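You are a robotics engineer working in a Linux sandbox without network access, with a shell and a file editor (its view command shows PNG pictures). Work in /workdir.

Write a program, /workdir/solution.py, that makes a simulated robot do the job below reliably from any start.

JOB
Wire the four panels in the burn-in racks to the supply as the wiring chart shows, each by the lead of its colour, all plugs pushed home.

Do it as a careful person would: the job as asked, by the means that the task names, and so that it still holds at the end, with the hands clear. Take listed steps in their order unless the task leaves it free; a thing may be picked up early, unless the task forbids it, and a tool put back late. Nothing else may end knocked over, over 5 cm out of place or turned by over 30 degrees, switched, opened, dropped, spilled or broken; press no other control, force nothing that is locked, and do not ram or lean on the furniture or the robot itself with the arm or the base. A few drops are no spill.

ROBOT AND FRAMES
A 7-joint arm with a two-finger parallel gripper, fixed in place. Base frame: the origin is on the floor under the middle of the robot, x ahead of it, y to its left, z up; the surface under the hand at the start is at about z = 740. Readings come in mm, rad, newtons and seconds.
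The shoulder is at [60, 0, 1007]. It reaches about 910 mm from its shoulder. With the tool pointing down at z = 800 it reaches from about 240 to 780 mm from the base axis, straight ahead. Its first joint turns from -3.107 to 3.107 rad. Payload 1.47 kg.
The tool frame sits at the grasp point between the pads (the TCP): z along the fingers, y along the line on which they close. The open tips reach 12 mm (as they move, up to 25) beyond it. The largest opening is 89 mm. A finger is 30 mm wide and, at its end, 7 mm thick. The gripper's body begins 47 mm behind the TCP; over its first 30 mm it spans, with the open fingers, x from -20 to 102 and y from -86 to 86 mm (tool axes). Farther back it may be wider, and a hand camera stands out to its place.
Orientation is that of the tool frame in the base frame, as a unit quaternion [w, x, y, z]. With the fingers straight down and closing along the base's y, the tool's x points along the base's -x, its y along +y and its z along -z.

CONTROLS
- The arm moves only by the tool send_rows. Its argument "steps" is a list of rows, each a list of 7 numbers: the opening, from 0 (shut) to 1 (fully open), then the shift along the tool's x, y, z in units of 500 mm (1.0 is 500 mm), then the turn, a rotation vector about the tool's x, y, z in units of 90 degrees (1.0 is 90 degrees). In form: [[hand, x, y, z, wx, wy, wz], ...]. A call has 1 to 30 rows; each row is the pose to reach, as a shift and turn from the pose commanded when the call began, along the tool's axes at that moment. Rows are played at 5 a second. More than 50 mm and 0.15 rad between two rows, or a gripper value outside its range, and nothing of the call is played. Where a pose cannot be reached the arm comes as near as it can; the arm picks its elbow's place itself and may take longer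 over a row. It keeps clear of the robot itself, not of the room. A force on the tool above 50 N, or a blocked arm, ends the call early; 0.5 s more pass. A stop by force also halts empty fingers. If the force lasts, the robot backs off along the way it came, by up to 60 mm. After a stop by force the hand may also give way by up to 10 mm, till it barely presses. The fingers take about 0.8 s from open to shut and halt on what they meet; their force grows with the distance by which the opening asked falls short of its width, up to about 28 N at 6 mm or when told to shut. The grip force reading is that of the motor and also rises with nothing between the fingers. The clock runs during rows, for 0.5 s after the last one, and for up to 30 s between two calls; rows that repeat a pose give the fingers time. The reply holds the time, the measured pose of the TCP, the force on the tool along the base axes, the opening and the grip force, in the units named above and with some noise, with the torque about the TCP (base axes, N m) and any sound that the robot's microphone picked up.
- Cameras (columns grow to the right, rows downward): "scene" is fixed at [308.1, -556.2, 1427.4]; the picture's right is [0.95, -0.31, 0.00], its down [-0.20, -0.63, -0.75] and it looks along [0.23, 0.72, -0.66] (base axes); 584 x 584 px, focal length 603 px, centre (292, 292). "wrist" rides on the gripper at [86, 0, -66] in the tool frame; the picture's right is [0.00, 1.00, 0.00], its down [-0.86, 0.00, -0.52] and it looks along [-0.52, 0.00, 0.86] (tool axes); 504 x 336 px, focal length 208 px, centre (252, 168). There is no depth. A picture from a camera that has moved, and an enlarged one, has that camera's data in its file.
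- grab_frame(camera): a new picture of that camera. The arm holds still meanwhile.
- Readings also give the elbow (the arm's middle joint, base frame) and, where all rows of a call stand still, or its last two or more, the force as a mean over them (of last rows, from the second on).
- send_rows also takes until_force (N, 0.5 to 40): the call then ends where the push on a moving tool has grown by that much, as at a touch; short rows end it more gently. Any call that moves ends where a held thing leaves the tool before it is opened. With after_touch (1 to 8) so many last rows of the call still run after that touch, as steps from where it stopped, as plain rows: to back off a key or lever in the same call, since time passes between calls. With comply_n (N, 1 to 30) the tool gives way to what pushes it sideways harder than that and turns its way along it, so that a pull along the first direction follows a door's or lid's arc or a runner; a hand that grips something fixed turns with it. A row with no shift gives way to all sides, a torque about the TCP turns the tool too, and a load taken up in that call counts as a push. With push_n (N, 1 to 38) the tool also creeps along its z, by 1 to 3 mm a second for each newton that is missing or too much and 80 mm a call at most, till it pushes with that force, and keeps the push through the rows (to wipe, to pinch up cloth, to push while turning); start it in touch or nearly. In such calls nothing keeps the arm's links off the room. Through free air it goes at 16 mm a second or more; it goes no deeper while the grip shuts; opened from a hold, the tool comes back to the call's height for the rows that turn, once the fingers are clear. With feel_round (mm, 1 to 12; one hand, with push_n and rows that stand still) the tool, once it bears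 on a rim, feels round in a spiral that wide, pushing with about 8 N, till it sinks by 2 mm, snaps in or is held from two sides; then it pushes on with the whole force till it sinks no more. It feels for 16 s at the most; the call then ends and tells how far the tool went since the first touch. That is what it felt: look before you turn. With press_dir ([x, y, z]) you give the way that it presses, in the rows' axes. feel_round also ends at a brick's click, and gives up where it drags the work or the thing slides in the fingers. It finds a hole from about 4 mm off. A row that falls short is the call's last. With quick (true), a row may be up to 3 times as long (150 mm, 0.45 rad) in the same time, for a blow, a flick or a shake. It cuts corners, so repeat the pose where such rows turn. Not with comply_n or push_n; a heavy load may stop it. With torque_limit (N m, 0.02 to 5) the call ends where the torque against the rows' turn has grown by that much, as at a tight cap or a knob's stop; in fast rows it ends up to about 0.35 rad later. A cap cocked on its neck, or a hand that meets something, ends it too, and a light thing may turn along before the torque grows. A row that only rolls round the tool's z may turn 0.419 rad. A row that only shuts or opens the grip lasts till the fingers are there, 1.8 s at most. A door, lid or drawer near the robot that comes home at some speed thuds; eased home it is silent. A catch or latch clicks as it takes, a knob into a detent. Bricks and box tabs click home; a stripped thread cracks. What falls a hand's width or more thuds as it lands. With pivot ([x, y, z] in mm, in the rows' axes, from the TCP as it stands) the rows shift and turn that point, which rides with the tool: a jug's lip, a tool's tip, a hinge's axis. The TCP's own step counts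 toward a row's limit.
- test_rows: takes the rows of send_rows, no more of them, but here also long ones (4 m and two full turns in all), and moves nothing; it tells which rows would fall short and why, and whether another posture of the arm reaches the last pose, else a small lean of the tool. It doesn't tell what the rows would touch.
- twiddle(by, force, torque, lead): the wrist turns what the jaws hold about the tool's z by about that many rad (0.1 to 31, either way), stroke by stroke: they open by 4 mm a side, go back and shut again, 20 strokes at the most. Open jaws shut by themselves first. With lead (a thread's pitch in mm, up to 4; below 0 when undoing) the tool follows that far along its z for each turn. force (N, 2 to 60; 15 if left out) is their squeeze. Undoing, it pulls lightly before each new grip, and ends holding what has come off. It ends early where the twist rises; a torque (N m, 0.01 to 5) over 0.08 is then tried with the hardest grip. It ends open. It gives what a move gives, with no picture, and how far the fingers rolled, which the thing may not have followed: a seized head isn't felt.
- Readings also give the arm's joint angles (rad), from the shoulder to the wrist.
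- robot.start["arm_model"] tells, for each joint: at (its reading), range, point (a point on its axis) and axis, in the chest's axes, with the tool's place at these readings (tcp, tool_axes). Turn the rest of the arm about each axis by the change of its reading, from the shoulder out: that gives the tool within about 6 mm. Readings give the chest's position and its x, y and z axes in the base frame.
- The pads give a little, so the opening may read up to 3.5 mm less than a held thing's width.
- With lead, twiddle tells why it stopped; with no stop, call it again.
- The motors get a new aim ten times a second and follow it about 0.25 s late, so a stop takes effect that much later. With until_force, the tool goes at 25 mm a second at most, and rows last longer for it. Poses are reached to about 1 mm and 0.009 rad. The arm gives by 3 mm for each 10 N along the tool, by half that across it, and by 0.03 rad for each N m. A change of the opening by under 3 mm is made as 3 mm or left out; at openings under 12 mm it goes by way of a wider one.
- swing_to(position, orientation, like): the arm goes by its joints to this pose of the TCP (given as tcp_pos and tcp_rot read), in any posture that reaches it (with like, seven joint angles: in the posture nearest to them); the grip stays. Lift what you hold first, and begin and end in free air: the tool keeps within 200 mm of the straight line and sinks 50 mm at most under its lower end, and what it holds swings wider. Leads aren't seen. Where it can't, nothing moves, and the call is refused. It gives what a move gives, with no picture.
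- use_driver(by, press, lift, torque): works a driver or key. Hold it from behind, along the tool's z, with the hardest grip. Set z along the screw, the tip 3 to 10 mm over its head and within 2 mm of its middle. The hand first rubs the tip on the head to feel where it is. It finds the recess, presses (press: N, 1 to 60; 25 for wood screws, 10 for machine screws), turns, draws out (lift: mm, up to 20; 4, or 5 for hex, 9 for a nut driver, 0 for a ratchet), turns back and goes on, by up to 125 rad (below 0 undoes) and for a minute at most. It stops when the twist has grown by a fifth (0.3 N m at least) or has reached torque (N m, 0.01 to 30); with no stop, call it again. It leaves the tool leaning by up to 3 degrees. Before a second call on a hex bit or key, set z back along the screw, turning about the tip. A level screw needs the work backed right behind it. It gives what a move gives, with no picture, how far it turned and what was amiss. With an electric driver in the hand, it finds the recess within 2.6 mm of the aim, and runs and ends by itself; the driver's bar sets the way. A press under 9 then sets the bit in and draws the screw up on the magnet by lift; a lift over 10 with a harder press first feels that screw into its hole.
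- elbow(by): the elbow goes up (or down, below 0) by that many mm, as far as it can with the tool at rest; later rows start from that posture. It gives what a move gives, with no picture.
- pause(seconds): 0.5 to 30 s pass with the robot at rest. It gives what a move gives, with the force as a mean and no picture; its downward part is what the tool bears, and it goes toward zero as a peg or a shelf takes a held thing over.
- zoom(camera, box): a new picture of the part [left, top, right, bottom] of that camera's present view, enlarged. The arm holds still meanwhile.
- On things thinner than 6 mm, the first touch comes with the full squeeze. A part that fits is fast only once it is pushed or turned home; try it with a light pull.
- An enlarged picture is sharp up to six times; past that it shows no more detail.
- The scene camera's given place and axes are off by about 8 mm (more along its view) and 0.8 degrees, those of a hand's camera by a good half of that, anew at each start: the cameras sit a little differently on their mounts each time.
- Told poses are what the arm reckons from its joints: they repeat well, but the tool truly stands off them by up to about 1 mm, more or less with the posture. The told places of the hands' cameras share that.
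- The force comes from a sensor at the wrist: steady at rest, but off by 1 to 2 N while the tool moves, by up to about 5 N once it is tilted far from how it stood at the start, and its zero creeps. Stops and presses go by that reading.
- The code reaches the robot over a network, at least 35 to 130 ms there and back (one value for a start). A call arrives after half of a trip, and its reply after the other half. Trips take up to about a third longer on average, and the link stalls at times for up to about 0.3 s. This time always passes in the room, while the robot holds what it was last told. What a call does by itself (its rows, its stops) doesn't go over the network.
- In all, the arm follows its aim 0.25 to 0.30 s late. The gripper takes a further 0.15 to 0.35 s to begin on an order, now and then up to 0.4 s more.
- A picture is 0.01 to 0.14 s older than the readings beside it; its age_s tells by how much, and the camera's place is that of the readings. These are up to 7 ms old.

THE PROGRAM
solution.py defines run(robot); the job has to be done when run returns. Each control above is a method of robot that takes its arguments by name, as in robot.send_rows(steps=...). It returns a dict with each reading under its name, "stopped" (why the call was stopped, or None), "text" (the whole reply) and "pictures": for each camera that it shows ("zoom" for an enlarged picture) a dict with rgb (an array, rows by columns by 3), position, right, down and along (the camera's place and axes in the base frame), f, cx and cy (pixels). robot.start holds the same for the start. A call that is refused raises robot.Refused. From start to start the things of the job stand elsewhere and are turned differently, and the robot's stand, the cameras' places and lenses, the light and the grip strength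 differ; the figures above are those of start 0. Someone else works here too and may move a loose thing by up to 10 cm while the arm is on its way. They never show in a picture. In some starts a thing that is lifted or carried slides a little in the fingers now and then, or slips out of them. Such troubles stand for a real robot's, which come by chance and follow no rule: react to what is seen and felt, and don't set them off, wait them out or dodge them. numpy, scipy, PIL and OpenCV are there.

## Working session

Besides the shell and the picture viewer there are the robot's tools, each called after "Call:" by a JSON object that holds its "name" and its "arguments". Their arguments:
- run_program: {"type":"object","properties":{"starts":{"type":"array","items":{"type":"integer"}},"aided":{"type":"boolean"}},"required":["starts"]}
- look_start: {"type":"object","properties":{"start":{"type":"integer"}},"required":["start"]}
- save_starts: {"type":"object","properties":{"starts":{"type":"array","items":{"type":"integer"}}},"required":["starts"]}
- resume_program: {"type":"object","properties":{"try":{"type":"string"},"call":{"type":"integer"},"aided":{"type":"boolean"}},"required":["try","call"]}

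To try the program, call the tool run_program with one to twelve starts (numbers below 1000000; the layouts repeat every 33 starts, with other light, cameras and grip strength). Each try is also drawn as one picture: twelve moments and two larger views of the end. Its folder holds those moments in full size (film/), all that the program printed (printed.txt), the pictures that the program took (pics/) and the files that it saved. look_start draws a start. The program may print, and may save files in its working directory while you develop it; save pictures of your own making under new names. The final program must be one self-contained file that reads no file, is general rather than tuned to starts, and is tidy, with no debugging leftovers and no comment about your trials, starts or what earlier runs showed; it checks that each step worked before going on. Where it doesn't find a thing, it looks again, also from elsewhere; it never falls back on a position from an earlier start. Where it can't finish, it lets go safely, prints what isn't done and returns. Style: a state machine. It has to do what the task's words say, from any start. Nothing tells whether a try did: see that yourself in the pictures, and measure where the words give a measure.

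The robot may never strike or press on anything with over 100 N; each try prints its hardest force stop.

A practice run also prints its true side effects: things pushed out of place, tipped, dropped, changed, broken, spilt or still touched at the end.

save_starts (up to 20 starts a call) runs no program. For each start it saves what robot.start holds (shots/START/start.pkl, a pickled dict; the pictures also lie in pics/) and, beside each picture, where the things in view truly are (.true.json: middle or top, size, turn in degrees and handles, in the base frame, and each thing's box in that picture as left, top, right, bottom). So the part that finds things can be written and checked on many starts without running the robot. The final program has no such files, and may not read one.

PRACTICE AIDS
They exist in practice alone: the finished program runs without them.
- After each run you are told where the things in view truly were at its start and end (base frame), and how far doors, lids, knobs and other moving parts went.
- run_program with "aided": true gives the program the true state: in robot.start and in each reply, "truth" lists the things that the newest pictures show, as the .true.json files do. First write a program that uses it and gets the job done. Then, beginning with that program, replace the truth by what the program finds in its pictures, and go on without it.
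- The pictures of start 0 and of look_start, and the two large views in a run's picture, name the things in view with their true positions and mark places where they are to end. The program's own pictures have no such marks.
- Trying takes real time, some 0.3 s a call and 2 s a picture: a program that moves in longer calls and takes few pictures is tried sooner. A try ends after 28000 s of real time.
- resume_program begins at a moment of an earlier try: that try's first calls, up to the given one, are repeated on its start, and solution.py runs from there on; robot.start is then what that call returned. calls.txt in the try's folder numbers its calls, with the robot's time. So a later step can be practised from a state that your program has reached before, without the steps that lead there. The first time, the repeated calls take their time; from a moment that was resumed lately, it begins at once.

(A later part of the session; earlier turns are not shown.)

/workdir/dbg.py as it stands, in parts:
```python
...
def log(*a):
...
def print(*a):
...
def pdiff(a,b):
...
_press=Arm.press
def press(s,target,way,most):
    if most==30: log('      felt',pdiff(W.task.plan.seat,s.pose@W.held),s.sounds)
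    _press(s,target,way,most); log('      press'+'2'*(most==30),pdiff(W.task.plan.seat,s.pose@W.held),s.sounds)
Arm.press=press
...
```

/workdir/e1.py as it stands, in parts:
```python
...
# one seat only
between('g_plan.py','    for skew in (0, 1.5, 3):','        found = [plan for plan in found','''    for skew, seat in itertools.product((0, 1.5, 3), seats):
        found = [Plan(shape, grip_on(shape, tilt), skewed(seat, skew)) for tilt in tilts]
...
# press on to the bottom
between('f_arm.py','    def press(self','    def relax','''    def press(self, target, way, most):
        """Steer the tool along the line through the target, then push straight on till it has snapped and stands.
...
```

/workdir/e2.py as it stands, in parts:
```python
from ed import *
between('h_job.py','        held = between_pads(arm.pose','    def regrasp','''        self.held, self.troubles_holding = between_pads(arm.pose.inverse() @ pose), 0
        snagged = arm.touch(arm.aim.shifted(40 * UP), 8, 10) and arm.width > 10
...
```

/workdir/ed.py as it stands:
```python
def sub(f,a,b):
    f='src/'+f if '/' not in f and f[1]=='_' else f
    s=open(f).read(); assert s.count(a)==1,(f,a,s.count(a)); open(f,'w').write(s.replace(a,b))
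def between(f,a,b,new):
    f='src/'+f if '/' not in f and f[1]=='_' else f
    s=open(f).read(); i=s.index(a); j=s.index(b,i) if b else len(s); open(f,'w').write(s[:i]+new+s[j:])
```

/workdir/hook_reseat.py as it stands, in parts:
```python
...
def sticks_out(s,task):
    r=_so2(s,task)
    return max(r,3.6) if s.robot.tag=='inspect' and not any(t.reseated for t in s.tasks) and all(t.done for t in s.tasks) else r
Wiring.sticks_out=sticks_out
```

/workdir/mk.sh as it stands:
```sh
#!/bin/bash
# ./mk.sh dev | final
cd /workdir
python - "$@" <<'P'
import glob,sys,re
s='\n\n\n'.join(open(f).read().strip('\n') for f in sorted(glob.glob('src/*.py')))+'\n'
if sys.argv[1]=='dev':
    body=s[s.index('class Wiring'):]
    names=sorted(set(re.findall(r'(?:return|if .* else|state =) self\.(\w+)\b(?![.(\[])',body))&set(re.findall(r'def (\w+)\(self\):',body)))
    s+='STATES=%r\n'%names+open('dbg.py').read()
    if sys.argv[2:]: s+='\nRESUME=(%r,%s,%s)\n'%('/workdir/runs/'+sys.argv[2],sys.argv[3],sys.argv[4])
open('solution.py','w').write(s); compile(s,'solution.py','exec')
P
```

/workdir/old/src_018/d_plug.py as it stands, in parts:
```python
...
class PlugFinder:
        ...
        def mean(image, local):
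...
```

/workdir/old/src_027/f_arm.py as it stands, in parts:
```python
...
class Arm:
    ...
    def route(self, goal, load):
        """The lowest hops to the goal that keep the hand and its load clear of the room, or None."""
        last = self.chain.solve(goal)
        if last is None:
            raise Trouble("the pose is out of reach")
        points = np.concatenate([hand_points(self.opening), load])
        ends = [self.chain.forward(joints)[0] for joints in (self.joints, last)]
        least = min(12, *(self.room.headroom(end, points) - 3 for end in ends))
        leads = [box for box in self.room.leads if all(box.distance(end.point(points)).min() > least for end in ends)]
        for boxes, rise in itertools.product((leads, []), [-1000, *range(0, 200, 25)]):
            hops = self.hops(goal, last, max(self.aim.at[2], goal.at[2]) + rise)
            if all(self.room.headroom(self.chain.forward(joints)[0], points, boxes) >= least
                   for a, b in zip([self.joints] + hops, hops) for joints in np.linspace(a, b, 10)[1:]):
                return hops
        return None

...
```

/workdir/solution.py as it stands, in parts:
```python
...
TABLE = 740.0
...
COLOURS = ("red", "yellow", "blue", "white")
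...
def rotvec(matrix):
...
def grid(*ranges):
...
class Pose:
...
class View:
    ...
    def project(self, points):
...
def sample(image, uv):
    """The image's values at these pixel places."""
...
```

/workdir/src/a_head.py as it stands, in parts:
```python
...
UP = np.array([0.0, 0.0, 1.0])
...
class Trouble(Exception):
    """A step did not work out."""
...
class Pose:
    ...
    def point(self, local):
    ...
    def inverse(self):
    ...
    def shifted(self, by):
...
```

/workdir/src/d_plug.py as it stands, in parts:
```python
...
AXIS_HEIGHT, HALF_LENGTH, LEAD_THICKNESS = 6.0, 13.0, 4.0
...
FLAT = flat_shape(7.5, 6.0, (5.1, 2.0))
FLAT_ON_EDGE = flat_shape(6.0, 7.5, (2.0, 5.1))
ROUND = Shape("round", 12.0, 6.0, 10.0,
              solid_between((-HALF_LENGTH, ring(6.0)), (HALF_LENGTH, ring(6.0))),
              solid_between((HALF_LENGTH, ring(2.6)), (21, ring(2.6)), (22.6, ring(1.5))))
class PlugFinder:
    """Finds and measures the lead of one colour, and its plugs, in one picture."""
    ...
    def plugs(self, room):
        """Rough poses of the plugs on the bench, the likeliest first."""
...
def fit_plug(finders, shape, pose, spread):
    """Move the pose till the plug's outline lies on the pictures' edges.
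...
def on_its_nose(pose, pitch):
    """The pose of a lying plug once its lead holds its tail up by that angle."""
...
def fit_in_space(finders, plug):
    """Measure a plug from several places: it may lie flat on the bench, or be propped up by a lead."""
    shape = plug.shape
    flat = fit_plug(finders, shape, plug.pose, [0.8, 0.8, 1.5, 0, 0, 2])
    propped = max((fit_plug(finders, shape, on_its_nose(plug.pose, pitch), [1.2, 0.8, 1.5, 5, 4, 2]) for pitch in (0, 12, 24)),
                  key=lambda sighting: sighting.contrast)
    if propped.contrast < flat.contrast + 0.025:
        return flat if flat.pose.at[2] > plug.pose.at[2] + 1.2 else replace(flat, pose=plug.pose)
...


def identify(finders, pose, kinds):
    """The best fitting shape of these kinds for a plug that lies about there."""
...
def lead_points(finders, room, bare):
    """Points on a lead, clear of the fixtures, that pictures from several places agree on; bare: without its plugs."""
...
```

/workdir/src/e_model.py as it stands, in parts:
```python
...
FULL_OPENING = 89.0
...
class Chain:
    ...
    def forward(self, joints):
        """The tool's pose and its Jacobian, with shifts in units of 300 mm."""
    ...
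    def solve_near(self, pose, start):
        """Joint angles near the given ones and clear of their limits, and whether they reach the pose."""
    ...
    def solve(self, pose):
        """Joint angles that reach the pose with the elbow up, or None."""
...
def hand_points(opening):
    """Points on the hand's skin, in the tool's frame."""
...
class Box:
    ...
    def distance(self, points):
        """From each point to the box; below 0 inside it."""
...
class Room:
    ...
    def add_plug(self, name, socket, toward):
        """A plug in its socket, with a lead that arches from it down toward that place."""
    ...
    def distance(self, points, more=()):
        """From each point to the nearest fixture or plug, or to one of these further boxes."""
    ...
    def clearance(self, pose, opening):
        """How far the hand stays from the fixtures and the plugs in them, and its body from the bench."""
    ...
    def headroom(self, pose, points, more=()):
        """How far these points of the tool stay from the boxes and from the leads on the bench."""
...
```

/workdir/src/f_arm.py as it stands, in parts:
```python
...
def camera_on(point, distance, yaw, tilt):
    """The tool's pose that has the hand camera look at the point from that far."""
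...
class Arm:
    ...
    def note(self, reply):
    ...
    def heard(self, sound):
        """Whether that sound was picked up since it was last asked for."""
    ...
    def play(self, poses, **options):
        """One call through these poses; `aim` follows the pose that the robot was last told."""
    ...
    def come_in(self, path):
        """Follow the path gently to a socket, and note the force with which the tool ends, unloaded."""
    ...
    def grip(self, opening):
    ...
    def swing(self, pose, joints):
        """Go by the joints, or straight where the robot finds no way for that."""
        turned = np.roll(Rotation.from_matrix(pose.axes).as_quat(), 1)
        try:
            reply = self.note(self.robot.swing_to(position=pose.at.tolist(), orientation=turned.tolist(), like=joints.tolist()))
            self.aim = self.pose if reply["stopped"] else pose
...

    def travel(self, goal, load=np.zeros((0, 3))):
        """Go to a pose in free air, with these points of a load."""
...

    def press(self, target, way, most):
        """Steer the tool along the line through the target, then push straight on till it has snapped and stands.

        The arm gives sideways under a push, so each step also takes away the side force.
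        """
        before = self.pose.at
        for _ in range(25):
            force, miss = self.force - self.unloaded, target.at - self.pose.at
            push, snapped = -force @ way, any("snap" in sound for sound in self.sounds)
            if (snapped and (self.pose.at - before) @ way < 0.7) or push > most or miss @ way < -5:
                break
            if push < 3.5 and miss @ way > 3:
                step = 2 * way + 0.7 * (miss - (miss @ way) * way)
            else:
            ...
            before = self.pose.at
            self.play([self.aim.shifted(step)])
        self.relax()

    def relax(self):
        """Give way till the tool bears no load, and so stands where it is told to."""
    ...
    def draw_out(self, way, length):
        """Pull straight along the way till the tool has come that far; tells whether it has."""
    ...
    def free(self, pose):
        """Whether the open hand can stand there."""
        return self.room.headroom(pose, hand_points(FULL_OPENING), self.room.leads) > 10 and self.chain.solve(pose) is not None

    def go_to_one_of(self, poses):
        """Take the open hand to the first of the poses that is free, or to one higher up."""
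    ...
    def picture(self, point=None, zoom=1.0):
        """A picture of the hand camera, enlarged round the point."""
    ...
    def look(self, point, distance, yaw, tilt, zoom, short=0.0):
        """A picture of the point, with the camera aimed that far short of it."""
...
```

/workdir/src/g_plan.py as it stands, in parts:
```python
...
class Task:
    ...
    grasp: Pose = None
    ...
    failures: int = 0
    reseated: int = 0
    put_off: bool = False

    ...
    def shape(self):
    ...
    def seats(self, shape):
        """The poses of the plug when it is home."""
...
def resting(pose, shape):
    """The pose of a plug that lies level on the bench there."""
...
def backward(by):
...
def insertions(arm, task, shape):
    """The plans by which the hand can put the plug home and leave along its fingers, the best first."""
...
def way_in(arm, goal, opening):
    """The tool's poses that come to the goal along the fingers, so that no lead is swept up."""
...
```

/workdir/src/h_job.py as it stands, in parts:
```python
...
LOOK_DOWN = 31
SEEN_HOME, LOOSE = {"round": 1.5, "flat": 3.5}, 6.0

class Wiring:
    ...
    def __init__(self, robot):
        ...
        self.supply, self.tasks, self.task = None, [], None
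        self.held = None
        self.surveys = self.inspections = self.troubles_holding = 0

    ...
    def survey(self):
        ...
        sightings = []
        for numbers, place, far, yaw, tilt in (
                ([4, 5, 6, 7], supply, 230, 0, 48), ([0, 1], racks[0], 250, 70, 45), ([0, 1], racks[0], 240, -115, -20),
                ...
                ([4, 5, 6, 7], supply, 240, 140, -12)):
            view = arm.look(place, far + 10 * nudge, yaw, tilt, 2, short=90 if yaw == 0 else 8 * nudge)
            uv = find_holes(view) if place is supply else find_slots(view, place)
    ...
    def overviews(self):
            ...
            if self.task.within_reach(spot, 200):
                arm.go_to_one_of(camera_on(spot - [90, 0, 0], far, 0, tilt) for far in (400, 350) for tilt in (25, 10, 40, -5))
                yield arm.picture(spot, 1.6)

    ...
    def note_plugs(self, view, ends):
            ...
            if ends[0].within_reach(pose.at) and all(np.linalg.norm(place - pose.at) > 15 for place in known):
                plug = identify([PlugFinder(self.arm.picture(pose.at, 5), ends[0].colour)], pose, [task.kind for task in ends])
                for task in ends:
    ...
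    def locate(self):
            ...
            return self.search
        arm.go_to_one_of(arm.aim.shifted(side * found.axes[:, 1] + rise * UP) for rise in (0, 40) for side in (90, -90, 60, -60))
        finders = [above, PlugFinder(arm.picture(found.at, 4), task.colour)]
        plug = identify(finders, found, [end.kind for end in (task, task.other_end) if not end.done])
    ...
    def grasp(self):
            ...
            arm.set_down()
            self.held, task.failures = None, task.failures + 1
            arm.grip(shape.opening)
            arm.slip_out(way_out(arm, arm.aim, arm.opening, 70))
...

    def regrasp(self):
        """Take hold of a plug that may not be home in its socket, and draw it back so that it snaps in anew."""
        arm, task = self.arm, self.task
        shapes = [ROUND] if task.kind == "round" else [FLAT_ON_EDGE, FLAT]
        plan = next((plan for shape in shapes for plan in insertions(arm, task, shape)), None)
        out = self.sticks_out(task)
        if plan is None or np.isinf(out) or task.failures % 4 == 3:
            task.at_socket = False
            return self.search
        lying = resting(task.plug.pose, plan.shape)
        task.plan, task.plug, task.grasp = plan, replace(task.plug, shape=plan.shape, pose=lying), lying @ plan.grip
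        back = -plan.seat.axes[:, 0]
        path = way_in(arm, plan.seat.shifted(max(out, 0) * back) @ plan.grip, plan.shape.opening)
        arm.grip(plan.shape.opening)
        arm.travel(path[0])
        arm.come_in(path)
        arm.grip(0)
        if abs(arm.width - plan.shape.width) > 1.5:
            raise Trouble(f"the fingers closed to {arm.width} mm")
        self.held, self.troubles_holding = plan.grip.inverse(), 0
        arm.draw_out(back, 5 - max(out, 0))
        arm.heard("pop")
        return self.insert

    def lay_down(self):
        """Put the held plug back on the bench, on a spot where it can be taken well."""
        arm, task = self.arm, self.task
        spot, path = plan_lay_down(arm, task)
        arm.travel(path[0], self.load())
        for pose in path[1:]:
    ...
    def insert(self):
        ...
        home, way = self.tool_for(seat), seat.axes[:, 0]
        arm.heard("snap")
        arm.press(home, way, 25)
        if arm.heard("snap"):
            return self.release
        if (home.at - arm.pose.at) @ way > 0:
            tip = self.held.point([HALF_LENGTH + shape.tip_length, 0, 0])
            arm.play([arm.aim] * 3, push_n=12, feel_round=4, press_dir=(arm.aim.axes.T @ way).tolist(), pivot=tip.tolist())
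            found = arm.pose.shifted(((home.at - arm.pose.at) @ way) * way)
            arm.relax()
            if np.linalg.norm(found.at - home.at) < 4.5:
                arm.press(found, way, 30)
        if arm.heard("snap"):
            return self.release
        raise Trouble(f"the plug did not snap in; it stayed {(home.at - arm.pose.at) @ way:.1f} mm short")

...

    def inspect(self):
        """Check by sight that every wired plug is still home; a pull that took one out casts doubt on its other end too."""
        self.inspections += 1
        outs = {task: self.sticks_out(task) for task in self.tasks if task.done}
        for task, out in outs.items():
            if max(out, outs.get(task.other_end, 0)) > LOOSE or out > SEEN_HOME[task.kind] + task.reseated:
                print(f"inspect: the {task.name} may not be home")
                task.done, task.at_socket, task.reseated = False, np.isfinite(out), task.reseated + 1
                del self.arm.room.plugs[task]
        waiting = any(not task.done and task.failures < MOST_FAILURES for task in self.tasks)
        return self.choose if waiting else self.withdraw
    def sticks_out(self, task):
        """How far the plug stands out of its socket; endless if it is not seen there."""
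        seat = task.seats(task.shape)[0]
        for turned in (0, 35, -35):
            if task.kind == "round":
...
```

```bash
cd /workdir; cat > e3.py <<'E'
from ed import *
between('f_arm.py','    def press(self','            if push < 3.5','''    def press(self, target, way, most):
        """Steer the tool along the line through the target, then push straight on; tells whether a plug snapped in.

        The push goes on past the snap till the tool stands, or up to that force.
        The arm gives sideways under a push, so each step also takes away the side force.
        """
        before, snapped = self.pose.at - way, False
        for _ in range(25):
            force, miss = self.force - self.unloaded, target.at - self.pose.at
            push, snapped = -force @ way, self.heard("snap") or snapped
            if (snapped and (self.pose.at - before) @ way < 0.7) or push > most or miss @ way < -5:
                break
''')
sub('f_arm.py','''            self.play([self.aim.shifted(step)])
        self.relax()
''','''            self.play([self.aim.shifted(step)])
        self.relax()
        return snapped
''')
between('h_job.py','        arm.heard("snap")\n','        raise Trouble(f"the plug did not snap','''        arm.heard("snap")
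        if arm.press(home, way, 25):
            return self.release
        if (home.at - arm.pose.at) @ way > 0:
            tip = self.held.point([HALF_LENGTH + shape.tip_length, 0, 0])
            arm.play([arm.aim] * 3, push_n=12, feel_round=4, press_dir=(arm.aim.axes.T @ way).tolist(), pivot=tip.tolist())
            found = arm.pose.shifted(((home.at - arm.pose.at) @ way) * way)
            arm.relax()
            if (np.linalg.norm(found.at - home.at) < 4.5 and arm.press(found, way, 30)) or arm.heard("snap"):
                return self.release
''')
between('h_job.py','    def regrasp(self):','    def lay_down','''    def regrasp(self):
        """Take hold of a plug that stands out of its socket: first just push it home, later draw it back and begin anew."""
        arm, task = self.arm, self.task
        task.regrasps += 1
        shapes = [ROUND] if task.kind == "round" else [FLAT, FLAT_ON_EDGE]
        plans = [plan for shape in shapes for plan in insertions(arm, task, shape)[:1]]
        out = max(self.sticks_out(task), 0)
        if not plans or np.isinf(out) or task.regrasps % 5 == 0:
            task.at_socket = False
            return self.search
        task.plan = plan = plans[task.regrasps // 3 % len(plans)]
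        task.plug = replace(task.plug, shape=plan.shape, pose=resting(task.plug.pose, plan.shape))
        task.grasp, way = task.plug.pose @ plan.grip, plan.seat.axes[:, 0]
        path = way_in(arm, plan.seat.shifted(-out * way) @ plan.grip, plan.shape.opening)
        arm.grip(plan.shape.opening)
        arm.travel(path[0])
        arm.come_in(path)
        arm.grip(0)
        if abs(arm.width - plan.shape.width) > 1.5:
            raise Trouble(f"the fingers closed to {arm.width} mm")
        self.held, self.troubles_holding = plan.grip.inverse(), 0
        if task.regrasps < 3 and out < 4.5:
            arm.press(plan.seat @ plan.grip, way, 22)
            return self.release
        arm.draw_out(-way, 4 - out)
        arm.heard("pop")
        return self.insert

''')
between('h_job.py','    def inspect(self):','        waiting = any(','''    def inspect(self):
        """Check by sight that every wired plug is still home."""
        self.inspections += 1
        for task in (task for task in self.tasks if task.done):
            out = self.sticks_out(task)
            if out > SIGHT_TOLERANCE[task.kind] + 0.5 * min(task.regrasps, 3):
                print(f"inspect: the {task.name} is not home")
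                task.done, task.at_socket = False, np.isfinite(out)
                del self.arm.room.plugs[task]
''')
sub('h_job.py','SEEN_HOME, LOOSE = {"round": 1.5, "flat": 3.5}, 6.0','SIGHT_TOLERANCE = {"round": 1.5, "flat": 3.3}')
sub('g_plan.py','reseated: int','regrasps: int')
sub('dbg.py',"    _press(s,target,way,most); log('      press'+'2'*(most==30),pdiff(W.task.plan.seat,s.pose@W.held),s.sounds)","    r=_press(s,target,way,most); log('      press'+'2'*(most==30),pdiff(W.task.plan.seat,s.pose@W.held),r); return r")
sub('hook_reseat.py','t.reseated','t.regrasps')
E
python e3.py; sed -i 's/and all(t.done for t in s.tasks) else r/and task.kind=="flat" and all(t.done for t in s.tasks if t.kind=="round") and s.inspections==1 else r/' hook_reseat.py; cat hook_reseat.py; awk '/#784 regrasp/{p=1} p' runs/037_start4/log.txt | grep -v "fit#" | sed -n 8,75p
```

```text
# flags every plug once, to practise the re-seating
_so2=Wiring.sticks_out
def sticks_out(s,task):
    r=_so2(s,task)
    return max(r,3.6) if s.robot.tag=='inspect' and not any(t.regrasps for t in s.tasks) and task.kind=="flat" and all(t.done for t in s.tasks if t.kind=="round") and s.inspections==1 else r
Wiring.sticks_out=sticks_out
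   pinched 2.8 [573.5 -65.3 780.8] 28.1
      #840 heard pop stopped in row 9: the force on the tool changed by as much as was asked; the commanded pose now lies on the row's line, as far along as the tool got [0.1, 0.4, 0.0]
!! tow: the lead does not come freely
#840 recover 
#843 inspect 
   out yellow lead to channel 3 -0.24359127997880017 [642.0, 106.0, 780.0]
   out blue lead to channel 2 -0.6958315979244307 [642.0, 154.0, 780.0]
   out white lead to channel 1 -0.41453521287020145 [642.0, 202.0, 780.0]
   out red lead to channel 4 -0.5753240158580329 [642.0, 58.0, 780.0]
   out yellow lead to panel A 1.0698162845964136 [685.0, 485.0, 790.0]
   out blue lead to panel D -1.38647714326828 [685.0, -207.0, 789.0]
#859 search white lead to panel B
#884 tow white lead to panel B
   pinch [621.8 337.2 821.7] plug [651.7 538.3 742. ]
   to [520.   97.2 768. ] [578.1 291.7 746. ]
   pinched 3.1 [621.8 337.5 821.8] 27.8
!! tow: the lead does not come freely
#900 recover 
#903 search white lead to panel B
#929 tow white lead to panel B
!! tow: no free piece of the lead is in sight
#936 recover 
#936 search white lead to panel B
#961 tow white lead to panel B
!! tow: no free piece of the lead is in sight
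#969 recover 
#969 search white lead to panel B
#993 tow white lead to panel B
!! tow: no free piece of the lead is in sight
#1000 recover 
#1000 search white lead to panel B
#1025 tow white lead to panel B
!! tow: no free piece of the lead is in sight
#1032 recover 
#1032 search white lead to panel B
#1057 tow white lead to panel B
   pinch [615.7 344.1 828.4] plug [579.3 520.8 742. ]
   to [460.  164.1 768. ] [517.1 334.8 746. ]
   pinched 2.8 [615.7 344.4 828.2] 27.9
      #1075 heard pop  [0.1, -0.7, -0.9]
#1079 search white lead to panel B
!! CAP
```

```bash
cd /workdir; ./mk.sh dev; cat hook_reseat.py >> solution.py
```

```text
(no output)
```

Call:
{"name": "run_program", "arguments": {"starts": [7,9,11,12,13,0], "aided": true}}

```text
start 7: the program ran to its end; ended at 738 s after 540 calls; force stops 0; side effects: none; picture: runs/038_start7/film.png
truly, at the start (base frame, mm): red test lead middle [477.0, 47.0, 743.0]; flat red plug middle [466.0, -212.0, 746.0], turned -120.0 degrees; round red plug middle [460.0, 307.0, 746.0], turned -11.0 degrees; yellow test lead middle [468.0, 235.0, 742.0]; flat yellow plug middle [525.0, 487.0, 746.0], turned -117.0 degrees; round yellow plug middle [410.0, -17.0, 746.0], turned -9.0 degrees; blue test lead middle [560.0, 36.0, 742.0]; flat blue plug middle [534.0, -223.0, 746.0], turned -100.0 degrees; round blue plug middle [587.0, 297.0, 746.0], turned -4.0 degrees; white test lead middle [539.0, 156.0, 743.0]; flat white plug middle [525.0, 416.0, 746.0], turned -115.0 degrees; round white plug middle [554.0, -106.0, 747.0], turned -29.0 degrees; wiring chart middle [888.0, 133.0, 908.0], turned -90.0 degrees
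truly, at the end (base frame, mm): red test lead middle [598.0, 18.0, 772.0]; flat red plug middle [685.0, -125.0, 789.0], turned 90.0 degrees; round red plug middle [642.0, 58.0, 780.0], turned -112.0 degrees; yellow test lead middle [605.0, 291.0, 785.0]; flat yellow plug middle [686.0, 485.0, 789.0], turned 90.0 degrees; round yellow plug middle [642.0, 106.0, 780.0], turned 103.0 degrees; blue test lead middle [598.0, -35.0, 781.0]; flat blue plug middle [685.0, -207.0, 789.0], turned 90.0 degrees; round blue plug middle [642.0, 154.0, 780.0], turned -69.0 degrees; white test lead middle [594.0, 256.0, 773.0]; flat white plug middle [686.0, 403.0, 789.0], turned 90.0 degrees; round white plug middle [642.0, 202.0, 780.0], turned 82.0 degrees
done 8 fails [0, 0, 0, 0, 0, 0, 0, 0] calls 540 clock 738.3 cpu 35

start 9: the program ran to its end; ended at 700 s after 502 calls; force stops 0; side effects: none; picture: runs/038_start9/film.png
truly, at the start (base frame, mm): red test lead middle [520.0, -35.0, 744.0]; flat red plug middle [455.0, -284.0, 746.0], turned -144.0 degrees; round red plug middle [593.0, 216.0, 746.0], turned -46.0 degrees; yellow test lead middle [485.0, 209.0, 742.0]; flat yellow plug middle [526.0, 466.0, 746.0], turned -150.0 degrees; round yellow plug middle [444.0, -50.0, 746.0], turned -8.0 degrees; blue test lead middle [512.0, 27.0, 742.0]; flat blue plug middle [518.0, -232.0, 746.0], turned -81.0 degrees; round blue plug middle [508.0, 288.0, 746.0], turned 3.0 degrees; white test lead middle [581.0, 166.0, 742.0]; flat white plug middle [567.0, 426.0, 746.0], turned 85.0 degrees; round white plug middle [597.0, -96.0, 746.0], turned 5.0 degrees
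truly, at the end (base frame, mm): red test lead middle [599.0, -24.0, 792.0]; flat red plug middle [685.0, -175.0, 789.0], turned 90.0 degrees; round red plug middle [642.0, 8.0, 781.0], turned -96.0 degrees; yellow test lead middle [605.0, 244.0, 788.0]; flat yellow plug middle [686.0, 435.0, 789.0], turned 90.0 degrees; round yellow plug middle [642.0, 56.0, 780.0], turned 96.0 degrees; blue test lead middle [597.0, -70.0, 792.0]; flat blue plug middle [685.0, -257.0, 789.0], turned 90.0 degrees; round blue plug middle [642.0, 104.0, 780.0], turned -75.0 degrees; white test lead middle [605.0, 198.0, 783.0]; flat white plug middle [685.0, 353.0, 789.0], turned 90.0 degrees; round white plug middle [642.0, 152.0, 780.0], turned 93.0 degrees
done 8 fails [0, 0, 0, 0, 0, 0, 0, 0] calls 502 clock 699.9 cpu 32

start 11: the program ran to its end; ended at 734 s after 537 calls; force stops 0; side effects: none; picture: runs/038_start11/film.png
truly, at the start (base frame, mm): red test lead middle [418.0, 145.0, 742.0]; flat red plug middle [376.0, -113.0, 746.0], turned -116.0 degrees; round red plug middle [460.0, 403.0, 746.0], turned -7.0 degrees; yellow test lead middle [461.0, 219.0, 742.0]; flat yellow plug middle [487.0, 479.0, 746.0], turned -148.0 degrees; round yellow plug middle [435.0, -42.0, 746.0], turned -4.0 degrees; blue test lead middle [504.0, 91.0, 742.0]; flat blue plug middle [490.0, -169.0, 746.0], turned -129.0 degrees; round blue plug middle [519.0, 353.0, 746.0], turned -2.0 degrees; white test lead middle [587.0, 225.0, 742.0]; flat white plug middle [531.0, 479.0, 746.0], turned -106.0 degrees; round white plug middle [644.0, -32.0, 746.0], turned 14.0 degrees
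truly, at the end (base frame, mm): red test lead middle [565.0, -67.0, 771.0]; flat red plug middle [685.0, -125.0, 789.0], turned 90.0 degrees; round red plug middle [642.0, 58.0, 780.0], turned -86.0 degrees; yellow test lead middle [604.0, 303.0, 787.0]; flat yellow plug middle [686.0, 485.0, 789.0], turned 90.0 degrees; round yellow plug middle [642.0, 106.0, 780.0], turned 98.0 degrees; blue test lead middle [602.0, -15.0, 783.0]; flat blue plug middle [685.0, -207.0, 789.0], turned 90.0 degrees; round blue plug middle [642.0, 154.0, 780.0], turned -74.0 degrees; white test lead middle [594.0, 262.0, 770.0]; flat white plug middle [686.0, 404.0, 789.0], turned -91.0 degrees; round white plug middle [642.0, 202.0, 780.0], turned 88.0 degrees
done 8 fails [0, 0, 0, 0, 0, 0, 0, 1] calls 537 clock 734.2 cpu 35

start 12: the program ran to its end; ended at 733 s after 533 calls; force stops 0; side effects: none; picture: runs/038_start12/film.png
truly, at the start (base frame, mm): red test lead middle [426.0, 78.0, 742.0]; flat red plug middle [463.0, -180.0, 746.0], turned -98.0 degrees; round red plug middle [389.0, 337.0, 746.0], turned 10.0 degrees; yellow test lead middle [523.0, -2.0, 743.0]; flat yellow plug middle [582.0, 251.0, 746.0], turned -88.0 degrees; round yellow plug middle [467.0, -257.0, 746.0], turned -9.0 degrees; blue test lead middle [527.0, -32.0, 742.0]; flat blue plug middle [529.0, -291.0, 746.0], turned -94.0 degrees; round blue plug middle [522.0, 228.0, 746.0], turned 3.0 degrees; white test lead middle [546.0, 187.0, 743.0]; flat white plug middle [523.0, 445.0, 746.0], turned -88.0 degrees; round white plug middle [553.0, -72.0, 746.0], turned -13.0 degrees
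truly, at the end (base frame, mm): red test lead middle [564.0, -115.0, 770.0]; flat red plug middle [685.0, -174.0, 789.0], turned 90.0 degrees; round red plug middle [642.0, 8.0, 780.0], turned -87.0 degrees; yellow test lead middle [621.0, 247.0, 779.0]; flat yellow plug middle [686.0, 435.0, 789.0], turned 89.0 degrees; round yellow plug middle [642.0, 56.0, 780.0], turned 98.0 degrees; blue test lead middle [606.0, -65.0, 782.0]; flat blue plug middle [685.0, -257.0, 789.0], turned 90.0 degrees; round blue plug middle [642.0, 104.0, 780.0], turned -83.0 degrees; white test lead middle [589.0, 213.0, 776.0]; flat white plug middle [686.0, 353.0, 789.0], turned 90.0 degrees; round white plug middle [642.0, 152.0, 780.0], turned 88.0 degrees
done 8 fails [0, 0, 0, 0, 0, 0, 0, 1] calls 533 clock 732.9 cpu 35

start 13: the program ran to its end; ended at 922 s after 658 calls; force stops 0; side effects: none; picture: runs/038_start13/film.png
truly, at the start (base frame, mm): red test lead middle [455.0, 160.0, 742.0]; flat red plug middle [454.0, -100.0, 746.0], turned -104.0 degrees; round red plug middle [423.0, 415.0, 746.0], turned 35.0 degrees; yellow test lead middle [494.0, 229.0, 743.0]; flat yellow plug middle [458.0, 485.0, 746.0], turned -91.0 degrees; round yellow plug middle [594.0, -2.0, 746.0], turned 18.0 degrees; blue test lead middle [494.0, 99.0, 743.0]; flat blue plug middle [493.0, -160.0, 746.0], turned -145.0 degrees; round blue plug middle [446.0, 353.0, 746.0], turned 4.0 degrees; white test lead middle [546.0, 29.0, 742.0]; flat white plug middle [567.0, 289.0, 746.0], turned -117.0 degrees; round white plug middle [523.0, -233.0, 746.0], turned -6.0 degrees; terminal block middle [513.0, -518.0, 764.0], turned -90.0 degrees; striped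 relay middle [565.0, -516.0, 764.0], turned -90.0 degrees
truly, at the end (base frame, mm): red test lead middle [565.0, -71.0, 773.0]; flat red plug middle [685.0, -124.0, 789.0], turned 90.0 degrees; round red plug middle [642.0, 58.0, 780.0], turned 87.0 degrees; yellow test lead middle [605.0, 301.0, 787.0]; flat yellow plug middle [685.0, 485.0, 789.0], turned 90.0 degrees; round yellow plug middle [642.0, 106.0, 780.0], turned 94.0 degrees; blue test lead middle [606.0, -11.0, 785.0]; flat blue plug middle [685.0, -206.0, 789.0], turned 90.0 degrees; round blue plug middle [642.0, 154.0, 780.0], turned -74.0 degrees; white test lead middle [580.0, 270.0, 782.0]; flat white plug middle [685.0, 403.0, 789.0], turned 90.0 degrees; round white plug middle [642.0, 202.0, 780.0], turned 89.0 degrees
done 8 fails [0, 0, 0, 0, 0, 4, 0, 1] calls 658 clock 921.9 cpu 44

start 0: the program ran to its end; ended at 753 s after 521 calls; force stops 0; side effects: none; picture: runs/038_start0/film.png
truly, at the start (base frame, mm): red test lead middle [572.0, 33.0, 742.0]; flat red plug middle [533.0, -225.0, 746.0], turned -122.0 degrees; round red plug middle [609.0, 292.0, 746.0], turned -7.0 degrees; yellow test lead middle [483.0, 270.0, 742.0]; flat yellow plug middle [524.0, 527.0, 746.0], turned -150.0 degrees; round yellow plug middle [442.0, 11.0, 746.0], turned -7.0 degrees; blue test lead middle [481.0, 99.0, 742.0]; flat blue plug middle [430.0, -157.0, 746.0], turned -135.0 degrees; round blue plug middle [532.0, 356.0, 746.0], turned -10.0 degrees; white test lead middle [595.0, 208.0, 743.0]; flat white plug middle [567.0, 464.0, 746.0], turned 15.0 degrees; round white plug middle [677.0, -38.0, 746.0], turned -160.0 degrees
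truly, at the end (base frame, mm): red test lead middle [605.0, 31.0, 788.0]; flat red plug middle [685.0, -125.0, 789.0], turned 90.0 degrees; round red plug middle [642.0, 58.0, 780.0], turned -89.0 degrees; yellow test lead middle [607.0, 293.0, 795.0]; flat yellow plug middle [686.0, 485.0, 789.0], turned 90.0 degrees; round yellow plug middle [642.0, 106.0, 780.0], turned 107.0 degrees; blue test lead middle [607.0, -17.0, 790.0]; flat blue plug middle [685.0, -207.0, 789.0], turned 89.0 degrees; round blue plug middle [642.0, 154.0, 780.0], turned -86.0 degrees; white test lead middle [592.0, 253.0, 780.0]; flat white plug middle [686.0, 403.0, 789.0], turned -90.0 degrees; round white plug middle [642.0, 202.0, 780.0], turned -87.0 degrees
done 8 fails [0, 0, 0, 0, 0, 0, 0, 0] calls 521 clock 752.6 cpu 35
```

```bash
cd /workdir; python sm.py 38 | grep -v "is not home" | cut -c1-150; grep -h "   out" runs/038*/log.txt | awk '{k=($5=="panel")?"flat":"round"; v[k]=v[k]" "sprintf("%.1f",$7)} END{for(k in v) print k,v[k]}'; awk '/locate white lead to panel/{p=1} p' runs/038_start13/log.txt | grep -v "fit#" | head -42
```

```text
== 0
  360 redC #381 swing dq [-0.7 0. 0.7 0. 0. -0. -0. ] [ 0.3 -0. -0.7 2.5 -2.1 -0.4 1.9]
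  384 yellowA REGRASP
  408 whiteB REGRASP
  431 blueD REGRASP
  455 redC REGRASP
  455 redC #467 swing dq [ 0.3 -0. -0.3 -0. 0. 0. 0. ] [-0.7 0. 0. 2.4 1.5 0.9 -2.2]
   repeats {'redC #swingdq[][]': 4}
== 7
  367 redC #394 swing dq [-0.4 0. 0.4 0. 0. 0. -0. ] [-0.4 -0. -0.4 2.7 -0.4 0.3 -0.3]
  367 redC #395 swing dq [-0.6 0. 0.6 -0. -0. -0. 0. ] [-0.2 -0. -0.6 2.5 -1.8 0.2 1.2]
  398 yellowA REGRASP
  423 whiteB REGRASP
  446 blueD REGRASP
  475 redC REGRASP
   repeats {'redC #swingdq[][]': 5}
== 9
  393 yellowA REGRASP
  413 whiteB REGRASP
  435 blueD REGRASP
  435 blueD #439 swing dq [ 0.4 -0. -0.4 0. 0. -0. -0. ] [-0.5 -0. -0. 2.8 -0.1 -0.7 0.1]
  458 redC REGRASP
   repeats {}
== 11
  341 redC LAY_DOWN
  416 yellowA REGRASP
  439 whiteB REGRASP
  464 blueD REGRASP
  487 redC REGRASP
   repeats {}
== 12
  349 redC LAY_DOWN
  423 yellowA REGRASP
  443 whiteB REGRASP
  465 blueD REGRASP
  465 blueD #469 swing dq [ 0.4 -0. -0.4 0. 0. 0. -0. ] [-0.5 -0. -0. 2.8 -0.2 -0.6 0.1]
  489 redC REGRASP
   repeats {}
== 13
  252 whiteB TOW
  287 whiteB TOW
  329 whiteB LAY_DOWN
  443 redC LAY_DOWN
  522 yellowA REGRASP
  545 whiteB REGRASP
  568 blueD REGRASP
  591 redC REGRASP
  591 redC #603 swing dq [ 0.4 0. -0.4 -0. -0. 0. -0. ] [-0.7 0. 0. 2.4 1.5 0.9 -2.2]
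  622 redC #653 swing dq [ 0.4 0. -0.4 -0. -0. -0. 0. ] [-0.7 0. 0. 2.4 1.5 0.9 -2.2]
   repeats {}
flat  0.8 0.3 1.8 -1.0 0.4 0.9 0.7 -0.3 1.4 0.2 1.2 -1.0 0.2 -1.5 -0.8 0.9 -0.4 -1.1 -1.2 -0.4 0.3 -0.1 -0.8 -0.1 1.3 1.2 0.9 0.3 1.5 1.0 0.0 0.2 0.9 0.9 0.4 0.3 0.3 -0.1 -1.3 -1.8 -0.1 -0.7 -1.4 -1.5 -0.1 -0.4 -1.2 -1.2 1.0 0.3 1.8 0.6 0.2 0.2 1.6 -0.1 -0.1 0.6 1.0 2.0 -0.2 -0.7 -0.2 -1.5 -0.1 0.1 -0.8 -0.8 -0.4 0.3 -0.3 -2.6
round  -0.9 -0.3 0.6 -1.2 -0.4 -0.1 0.7 -1.2 0.2 -0.6 -0.3 0.1 -0.2 -0.4 -0.6 0.0 -0.2 0.2 0.4 -0.1 -0.1 -0.0 0.5 -1.0 -0.7 -0.2 0.3 -0.6 -0.4 -0.3 0.2 -0.4 0.0 0.1 0.3 0.0 0.1 0.1 0.2 -0.0 -0.4 -0.4 -0.2 -0.7 -0.6 -0.5 -0.1 -0.5
#230 locate white lead to panel B
   crowded
   at [575.5 332.  746. ] yaw 61 ([575.0, 331.0, 746.0], 145.0) 15.0 tilt 55
#238 grasp 
      shut 15.2 tips 3.9
   width 27.1
#252 tow white lead to panel B
   pinch [547.8 283.  765.8] plug [575.5 332.  746. ]
   to [480. 243. 768.] [520.6 280.8 746. ]
   pinched 3.3 [548.1 283.5 766.1] 28.3
#276 search white lead to panel B
#281 locate white lead to panel B
   at [503.9 293.1 746. ] yaw 59 ([504.0, 292.0, 746.0], -178.0) 15.0 tilt 55
#287 tow white lead to panel B
   pinch [484.  259.1 765.8] plug [503.9 293.1 746. ]
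   to [440.  219.1 768. ] [465.2 248.2 746. ]
   pinched 3.3 [483.8 259.1 766. ] 27.7
#307 search white lead to panel B
#312 locate white lead to panel B
   at [451.4 260.1 746. ] yaw 52 ([451.0, 259.0, 746.0], 165.0) 15.0 tilt None
#319 grasp 
      shut 14.9 tips 1.2
   width 14.9
#329 lay_down 
   lay [500.  522.3 746. ] 103 3
#337 locate white lead to panel B
   at [498.9 523.3 746. ] yaw 97 ([499.0, 522.0, 746.0], -137.0) 15.0 tilt 55
#346 grasp 
      shut 14.9 tips 1.1
   width 14.9
#360 carry 
      block -0.3
#369 insert 
      press [0.3 0.3 0.4] [0.  0.1 0.2] True
#382 release 
#384 locate blue lead to panel D
   at [ 490.2 -174.5  746. ] yaw -101 ([491.0, -174.0, 746.0], 171.0) 15.0 tilt 55
#393 grasp 
      shut 15.2 tips 1.2
   width 15.2
#402 carry 
      block -0.2
```

```bash
cd /workdir; cat > e4.py <<'E'
from ed import *
sub('h_job.py','            self.held, task.failures = None, task.failures + 1\n','            self.held = None\n')
sub('d_plug.py','''    propped = max((fit_plug(finders, shape, on_its_nose(plug.pose, pitch), [1.2, 0.8, 1.5, 5, 4, 2]) for pitch in (0, 12, 24)),
                  key=lambda sighting: sighting.contrast)''','''    propped = max((fit_plug(finders, shape, on_its_nose(plug.pose, pitch), [1.2, 0.8, 1.5, 5, 4, 2])
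                   for pitch in (0, 12, 24)), key=lambda sighting: sighting.contrast)''')
sub('f_arm.py','''        turned = np.roll(Rotation.from_matrix(pose.axes).as_quat(), 1)
        try:
            reply = self.note(self.robot.swing_to(position=pose.at.tolist(), orientation=turned.tolist(), like=joints.tolist()))''','''        turned = np.roll(Rotation.from_matrix(pose.axes).as_quat(), 1).tolist()
        try:
            reply = self.note(self.robot.swing_to(position=pose.at.tolist(), orientation=turned, like=joints.tolist()))''')
sub('f_arm.py','''        return self.room.headroom(pose, hand_points(FULL_OPENING), self.room.leads) > 10 and self.chain.solve(pose) is not None''','''        headroom = self.room.headroom(pose, hand_points(FULL_OPENING), self.room.leads)
        return headroom > 10 and self.chain.solve(pose) is not None''')
sub('h_job.py','''                arm.go_to_one_of(camera_on(spot - [90, 0, 0], far, 0, tilt) for far in (400, 350) for tilt in (25, 10, 40, -5))''','''                arm.go_to_one_of(camera_on(spot - [90, 0, 0], far, 0, tilt)
                                 for far in (400, 350) for tilt in (25, 10, 40, -5))''')
sub('h_job.py','''                plug = identify([PlugFinder(self.arm.picture(pose.at, 5), ends[0].colour)], pose, [task.kind for task in ends])''','''                close = PlugFinder(self.arm.picture(pose.at, 5), ends[0].colour)
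                plug = identify([close], pose, [task.kind for task in ends])''')
sub('h_job.py','''        arm.go_to_one_of(arm.aim.shifted(side * found.axes[:, 1] + rise * UP) for rise in (0, 40) for side in (90, -90, 60, -60))''','''        arm.go_to_one_of(arm.aim.shifted(side * found.axes[:, 1] + rise * UP)
                         for rise in (0, 40) for side in (90, -90, 60, -60))''')
E
python e4.py; awk 'length>120 {print FILENAME": "length": "$0}' src/*.py; ./mk.sh dev
```

```text
src/d_plug.py: 122:         return float(sample(self.own, self.view.project(pose.point(grid(np.arange(-10, 11, 2), [-2, 0, 2], [5])))).mean())
src/e_model.py: 122:         self.tool = chest @ Pose(np.array(model["tcp"]), Rotation.from_matrix(np.array(model["tool_axes"]).T).as_matrix())
src/e_model.py: 125:             joints, reached = self.solve_near(pose, np.array([np.radians(outward), 0.4, 0, 1.7, 0, 1.05 - lean ** 3, angle]))
src/e_model.py: 122:         return ((self.distance(sight).min(axis=1) > 2) & (self.distance(places * [1, 1, 0] + TABLE * UP, self.plates) > 2)
src/f_arm.py: 122:         self.pose = Pose(np.array(reply["tcp_pos"], float), Rotation.from_quat(np.roll(reply["tcp_rot"], -1)).as_matrix())
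src/f_arm.py: 122:         return np.linalg.norm(self.pose.at - goal.at) < 2 and np.linalg.norm(rotvec(self.pose.axes.T @ goal.axes)) < 0.025
src/f_arm.py: 123:         least = min(12, *(self.room.headroom(self.chain.forward(joints)[0], points) - 3 for joints in (self.joints, last)))
src/g_plan.py: 123:                  and all(arm.room.clearance(plan.seat @ plan.grip @ backward(by), shape.opening) > 1.0 for by in (40, 80))]
src/g_plan.py: 121:     leads = {each: lead_points([PlugFinder(view, each) for view in views], arm.room, each == colour) for each in COLOURS}
src/h_job.py: 124:         arm.go_to_one_of([camera_on(np.array([560.0, 130.0 + 40 * (0, 1, -1)[nudge % 3], TABLE]), 460 + 15 * nudge, 0, 38)])
src/h_job.py: 124:                 ([4, 5, 6, 7], supply, 240, -140, -12), ([2, 3], racks[1], 250, -75, 45), ([2, 3], racks[1], 240, 110, -15),
src/h_job.py: 122:             known = [task.seen.at for task in ends if task.seen] + [place for task in ends for place in task.false_places]
src/h_job.py: 124:         """Take the plug off the bench, and no other lead with it: grip higher, or else tow the plug away from that lead."""
src/h_job.py: 124:         """Take hold of a plug that stands out of its socket: first just push it home, later draw it back and begin anew."""
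src/h_job.py: 123:             arm.play([arm.aim] * 3, push_n=12, feel_round=4, press_dir=(arm.aim.axes.T @ way).tolist(), pivot=tip.tolist())
src/h_job.py: 121:         arm.room.add_plug(task, task.socket, (task.other_end if task.kind == "flat" else task).socket.point([-80, 0, 0]))
src/h_job.py: 122:             plug = max((fit_plug([finder], replace(task.shape, tip=task.shape.body), seat.shifted(-out * seat.axes[:, 0]),
```

```bash
cd /workdir; cat > e5.py <<'E'
from ed import *
sub('d_plug.py','''        return float(sample(self.own, self.view.project(pose.point(grid(np.arange(-10, 11, 2), [-2, 0, 2], [5])))).mean())''','''        top = pose.point(grid(np.arange(-10, 11, 2), [-2, 0, 2], [5]))
        return float(sample(self.own, self.view.project(top)).mean())''')
sub('e_model.py','''        self.tool = chest @ Pose(np.array(model["tcp"]), Rotation.from_matrix(np.array(model["tool_axes"]).T).as_matrix())''','''        axes = Rotation.from_matrix(np.array(model["tool_axes"]).T).as_matrix()
        self.tool = chest @ Pose(np.array(model["tcp"]), axes)''')
sub('e_model.py','''            joints, reached = self.solve_near(pose, np.array([np.radians(outward), 0.4, 0, 1.7, 0, 1.05 - lean ** 3, angle]))''','''            guess = np.array([np.radians(outward), 0.4, 0, 1.7, 0, 1.05 - lean ** 3, angle])
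            joints, reached = self.solve_near(pose, guess)''')
sub('e_model.py','''        return ((self.distance(sight).min(axis=1) > 2) & (self.distance(places * [1, 1, 0] + TABLE * UP, self.plates) > 2)''','''        below = places * [1, 1, 0] + TABLE * UP
        return ((self.distance(sight).min(axis=1) > 2) & (self.distance(below, self.plates) > 2)''')
sub('f_arm.py','''        self.pose = Pose(np.array(reply["tcp_pos"], float), Rotation.from_quat(np.roll(reply["tcp_rot"], -1)).as_matrix())''','''        axes = Rotation.from_quat(np.roll(reply["tcp_rot"], -1)).as_matrix()
        self.pose = Pose(np.array(reply["tcp_pos"], float), axes)''')
sub('f_arm.py','''        return np.linalg.norm(self.pose.at - goal.at) < 2 and np.linalg.norm(rotvec(self.pose.axes.T @ goal.axes)) < 0.025''','''        miss = self.pose.inverse() @ goal
        return np.linalg.norm(miss.at) < 2 and np.linalg.norm(rotvec(miss.axes)) < 0.025''')
sub('f_arm.py','''        least = min(12, *(self.room.headroom(self.chain.forward(joints)[0], points) - 3 for joints in (self.joints, last)))''','''        ends = [self.chain.forward(joints)[0] for joints in (self.joints, last)]
        least = min(12, *(self.room.headroom(end, points) - 3 for end in ends))''')
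sub('g_plan.py','''                 and all(arm.room.clearance(plan.seat @ plan.grip @ backward(by), shape.opening) > 1.0 for by in (40, 80))]''','''                 and all(arm.room.clearance(plan.seat @ plan.grip @ backward(by), shape.opening) > 1.0
                         for by in (40, 80))]''')
sub('g_plan.py','''    leads = {each: lead_points([PlugFinder(view, each) for view in views], arm.room, each == colour) for each in COLOURS}''','''    leads = {each: lead_points([PlugFinder(view, each) for view in views], arm.room, each == colour)
             for each in COLOURS}''')
sub('h_job.py','''        arm.go_to_one_of([camera_on(np.array([560.0, 130.0 + 40 * (0, 1, -1)[nudge % 3], TABLE]), 460 + 15 * nudge, 0, 38)])''','''        bench = np.array([560.0, 130.0 + 40 * (0, 1, -1)[nudge % 3], TABLE])
        arm.go_to_one_of([camera_on(bench, 460 + 15 * nudge, 0, 38)])''')
between('h_job.py','        for numbers, place, far, yaw, tilt in (','            view = arm.look(place','''        left, right, holes = ([0, 1], racks[0]), ([2, 3], racks[1]), ([4, 5, 6, 7], supply)
        for (numbers, place), far, yaw, tilt in (
                (holes, 230, 0, 48), (left, 250, 70, 45), (left, 240, -115, -20), (holes, 240, -140, -12),
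                (right, 250, -75, 45), (right, 240, 110, -15), (holes, 240, 140, -12)):
''')
sub('h_job.py','''            known = [task.seen.at for task in ends if task.seen] + [place for task in ends for place in task.false_places]''','''            known = [task.seen.at for task in ends if task.seen] + [at for task in ends for at in task.false_places]''')
sub('h_job.py','''"""Take the plug off the bench, and no other lead with it: grip higher, or else tow the plug away from that lead."""''','''"""Take the plug off the bench; where another lead comes with it, grip higher or tow the plug away first."""''')
sub('h_job.py','''"""Take hold of a plug that stands out of its socket: first just push it home, later draw it back and begin anew."""''','''"""Take hold of a plug that stands out of its socket, and push it home, or draw it back to insert it anew."""''')
sub('h_job.py','''            arm.play([arm.aim] * 3, push_n=12, feel_round=4, press_dir=(arm.aim.axes.T @ way).tolist(), pivot=tip.tolist())''','''            arm.play([arm.aim] * 3, push_n=12, feel_round=4, pivot=tip.tolist(),
                     press_dir=(arm.aim.axes.T @ way).tolist())''')
sub('h_job.py','''        arm.room.add_plug(task, task.socket, (task.other_end if task.kind == "flat" else task).socket.point([-80, 0, 0]))''','''        hole = task.other_end.socket if task.kind == "flat" else task.socket
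        arm.room.add_plug(task, task.socket, hole.point([-80, 0, 0]))''')
sub('h_job.py','''        seat = task.seats(task.shape)[0]
''','''        seat, shape = task.seats(task.shape)[0], replace(task.shape, tip=task.shape.body)
''')
sub('h_job.py','''            plug = max((fit_plug([finder], replace(task.shape, tip=task.shape.body), seat.shifted(-out * seat.axes[:, 0]),
                                 [2, 0.4, 0.4, 3, 1.5, 1.5]) for out in (0, 4, 8)), key=lambda plug: plug.contrast)''','''            plug = max((fit_plug([finder], shape, seat.shifted(-out * seat.axes[:, 0]), [2, 0.4, 0.4, 3, 1.5, 1.5])
                        for out in (0, 4, 8)), key=lambda plug: plug.contrast)''')
E
python e5.py; awk 'length>120 {print FILENAME": "length": "$0}' src/*.py; ./mk.sh dev; python -m pyflakes solution.py 2>&1 | head
```

```text
python3.13: No module named pyflakes
```

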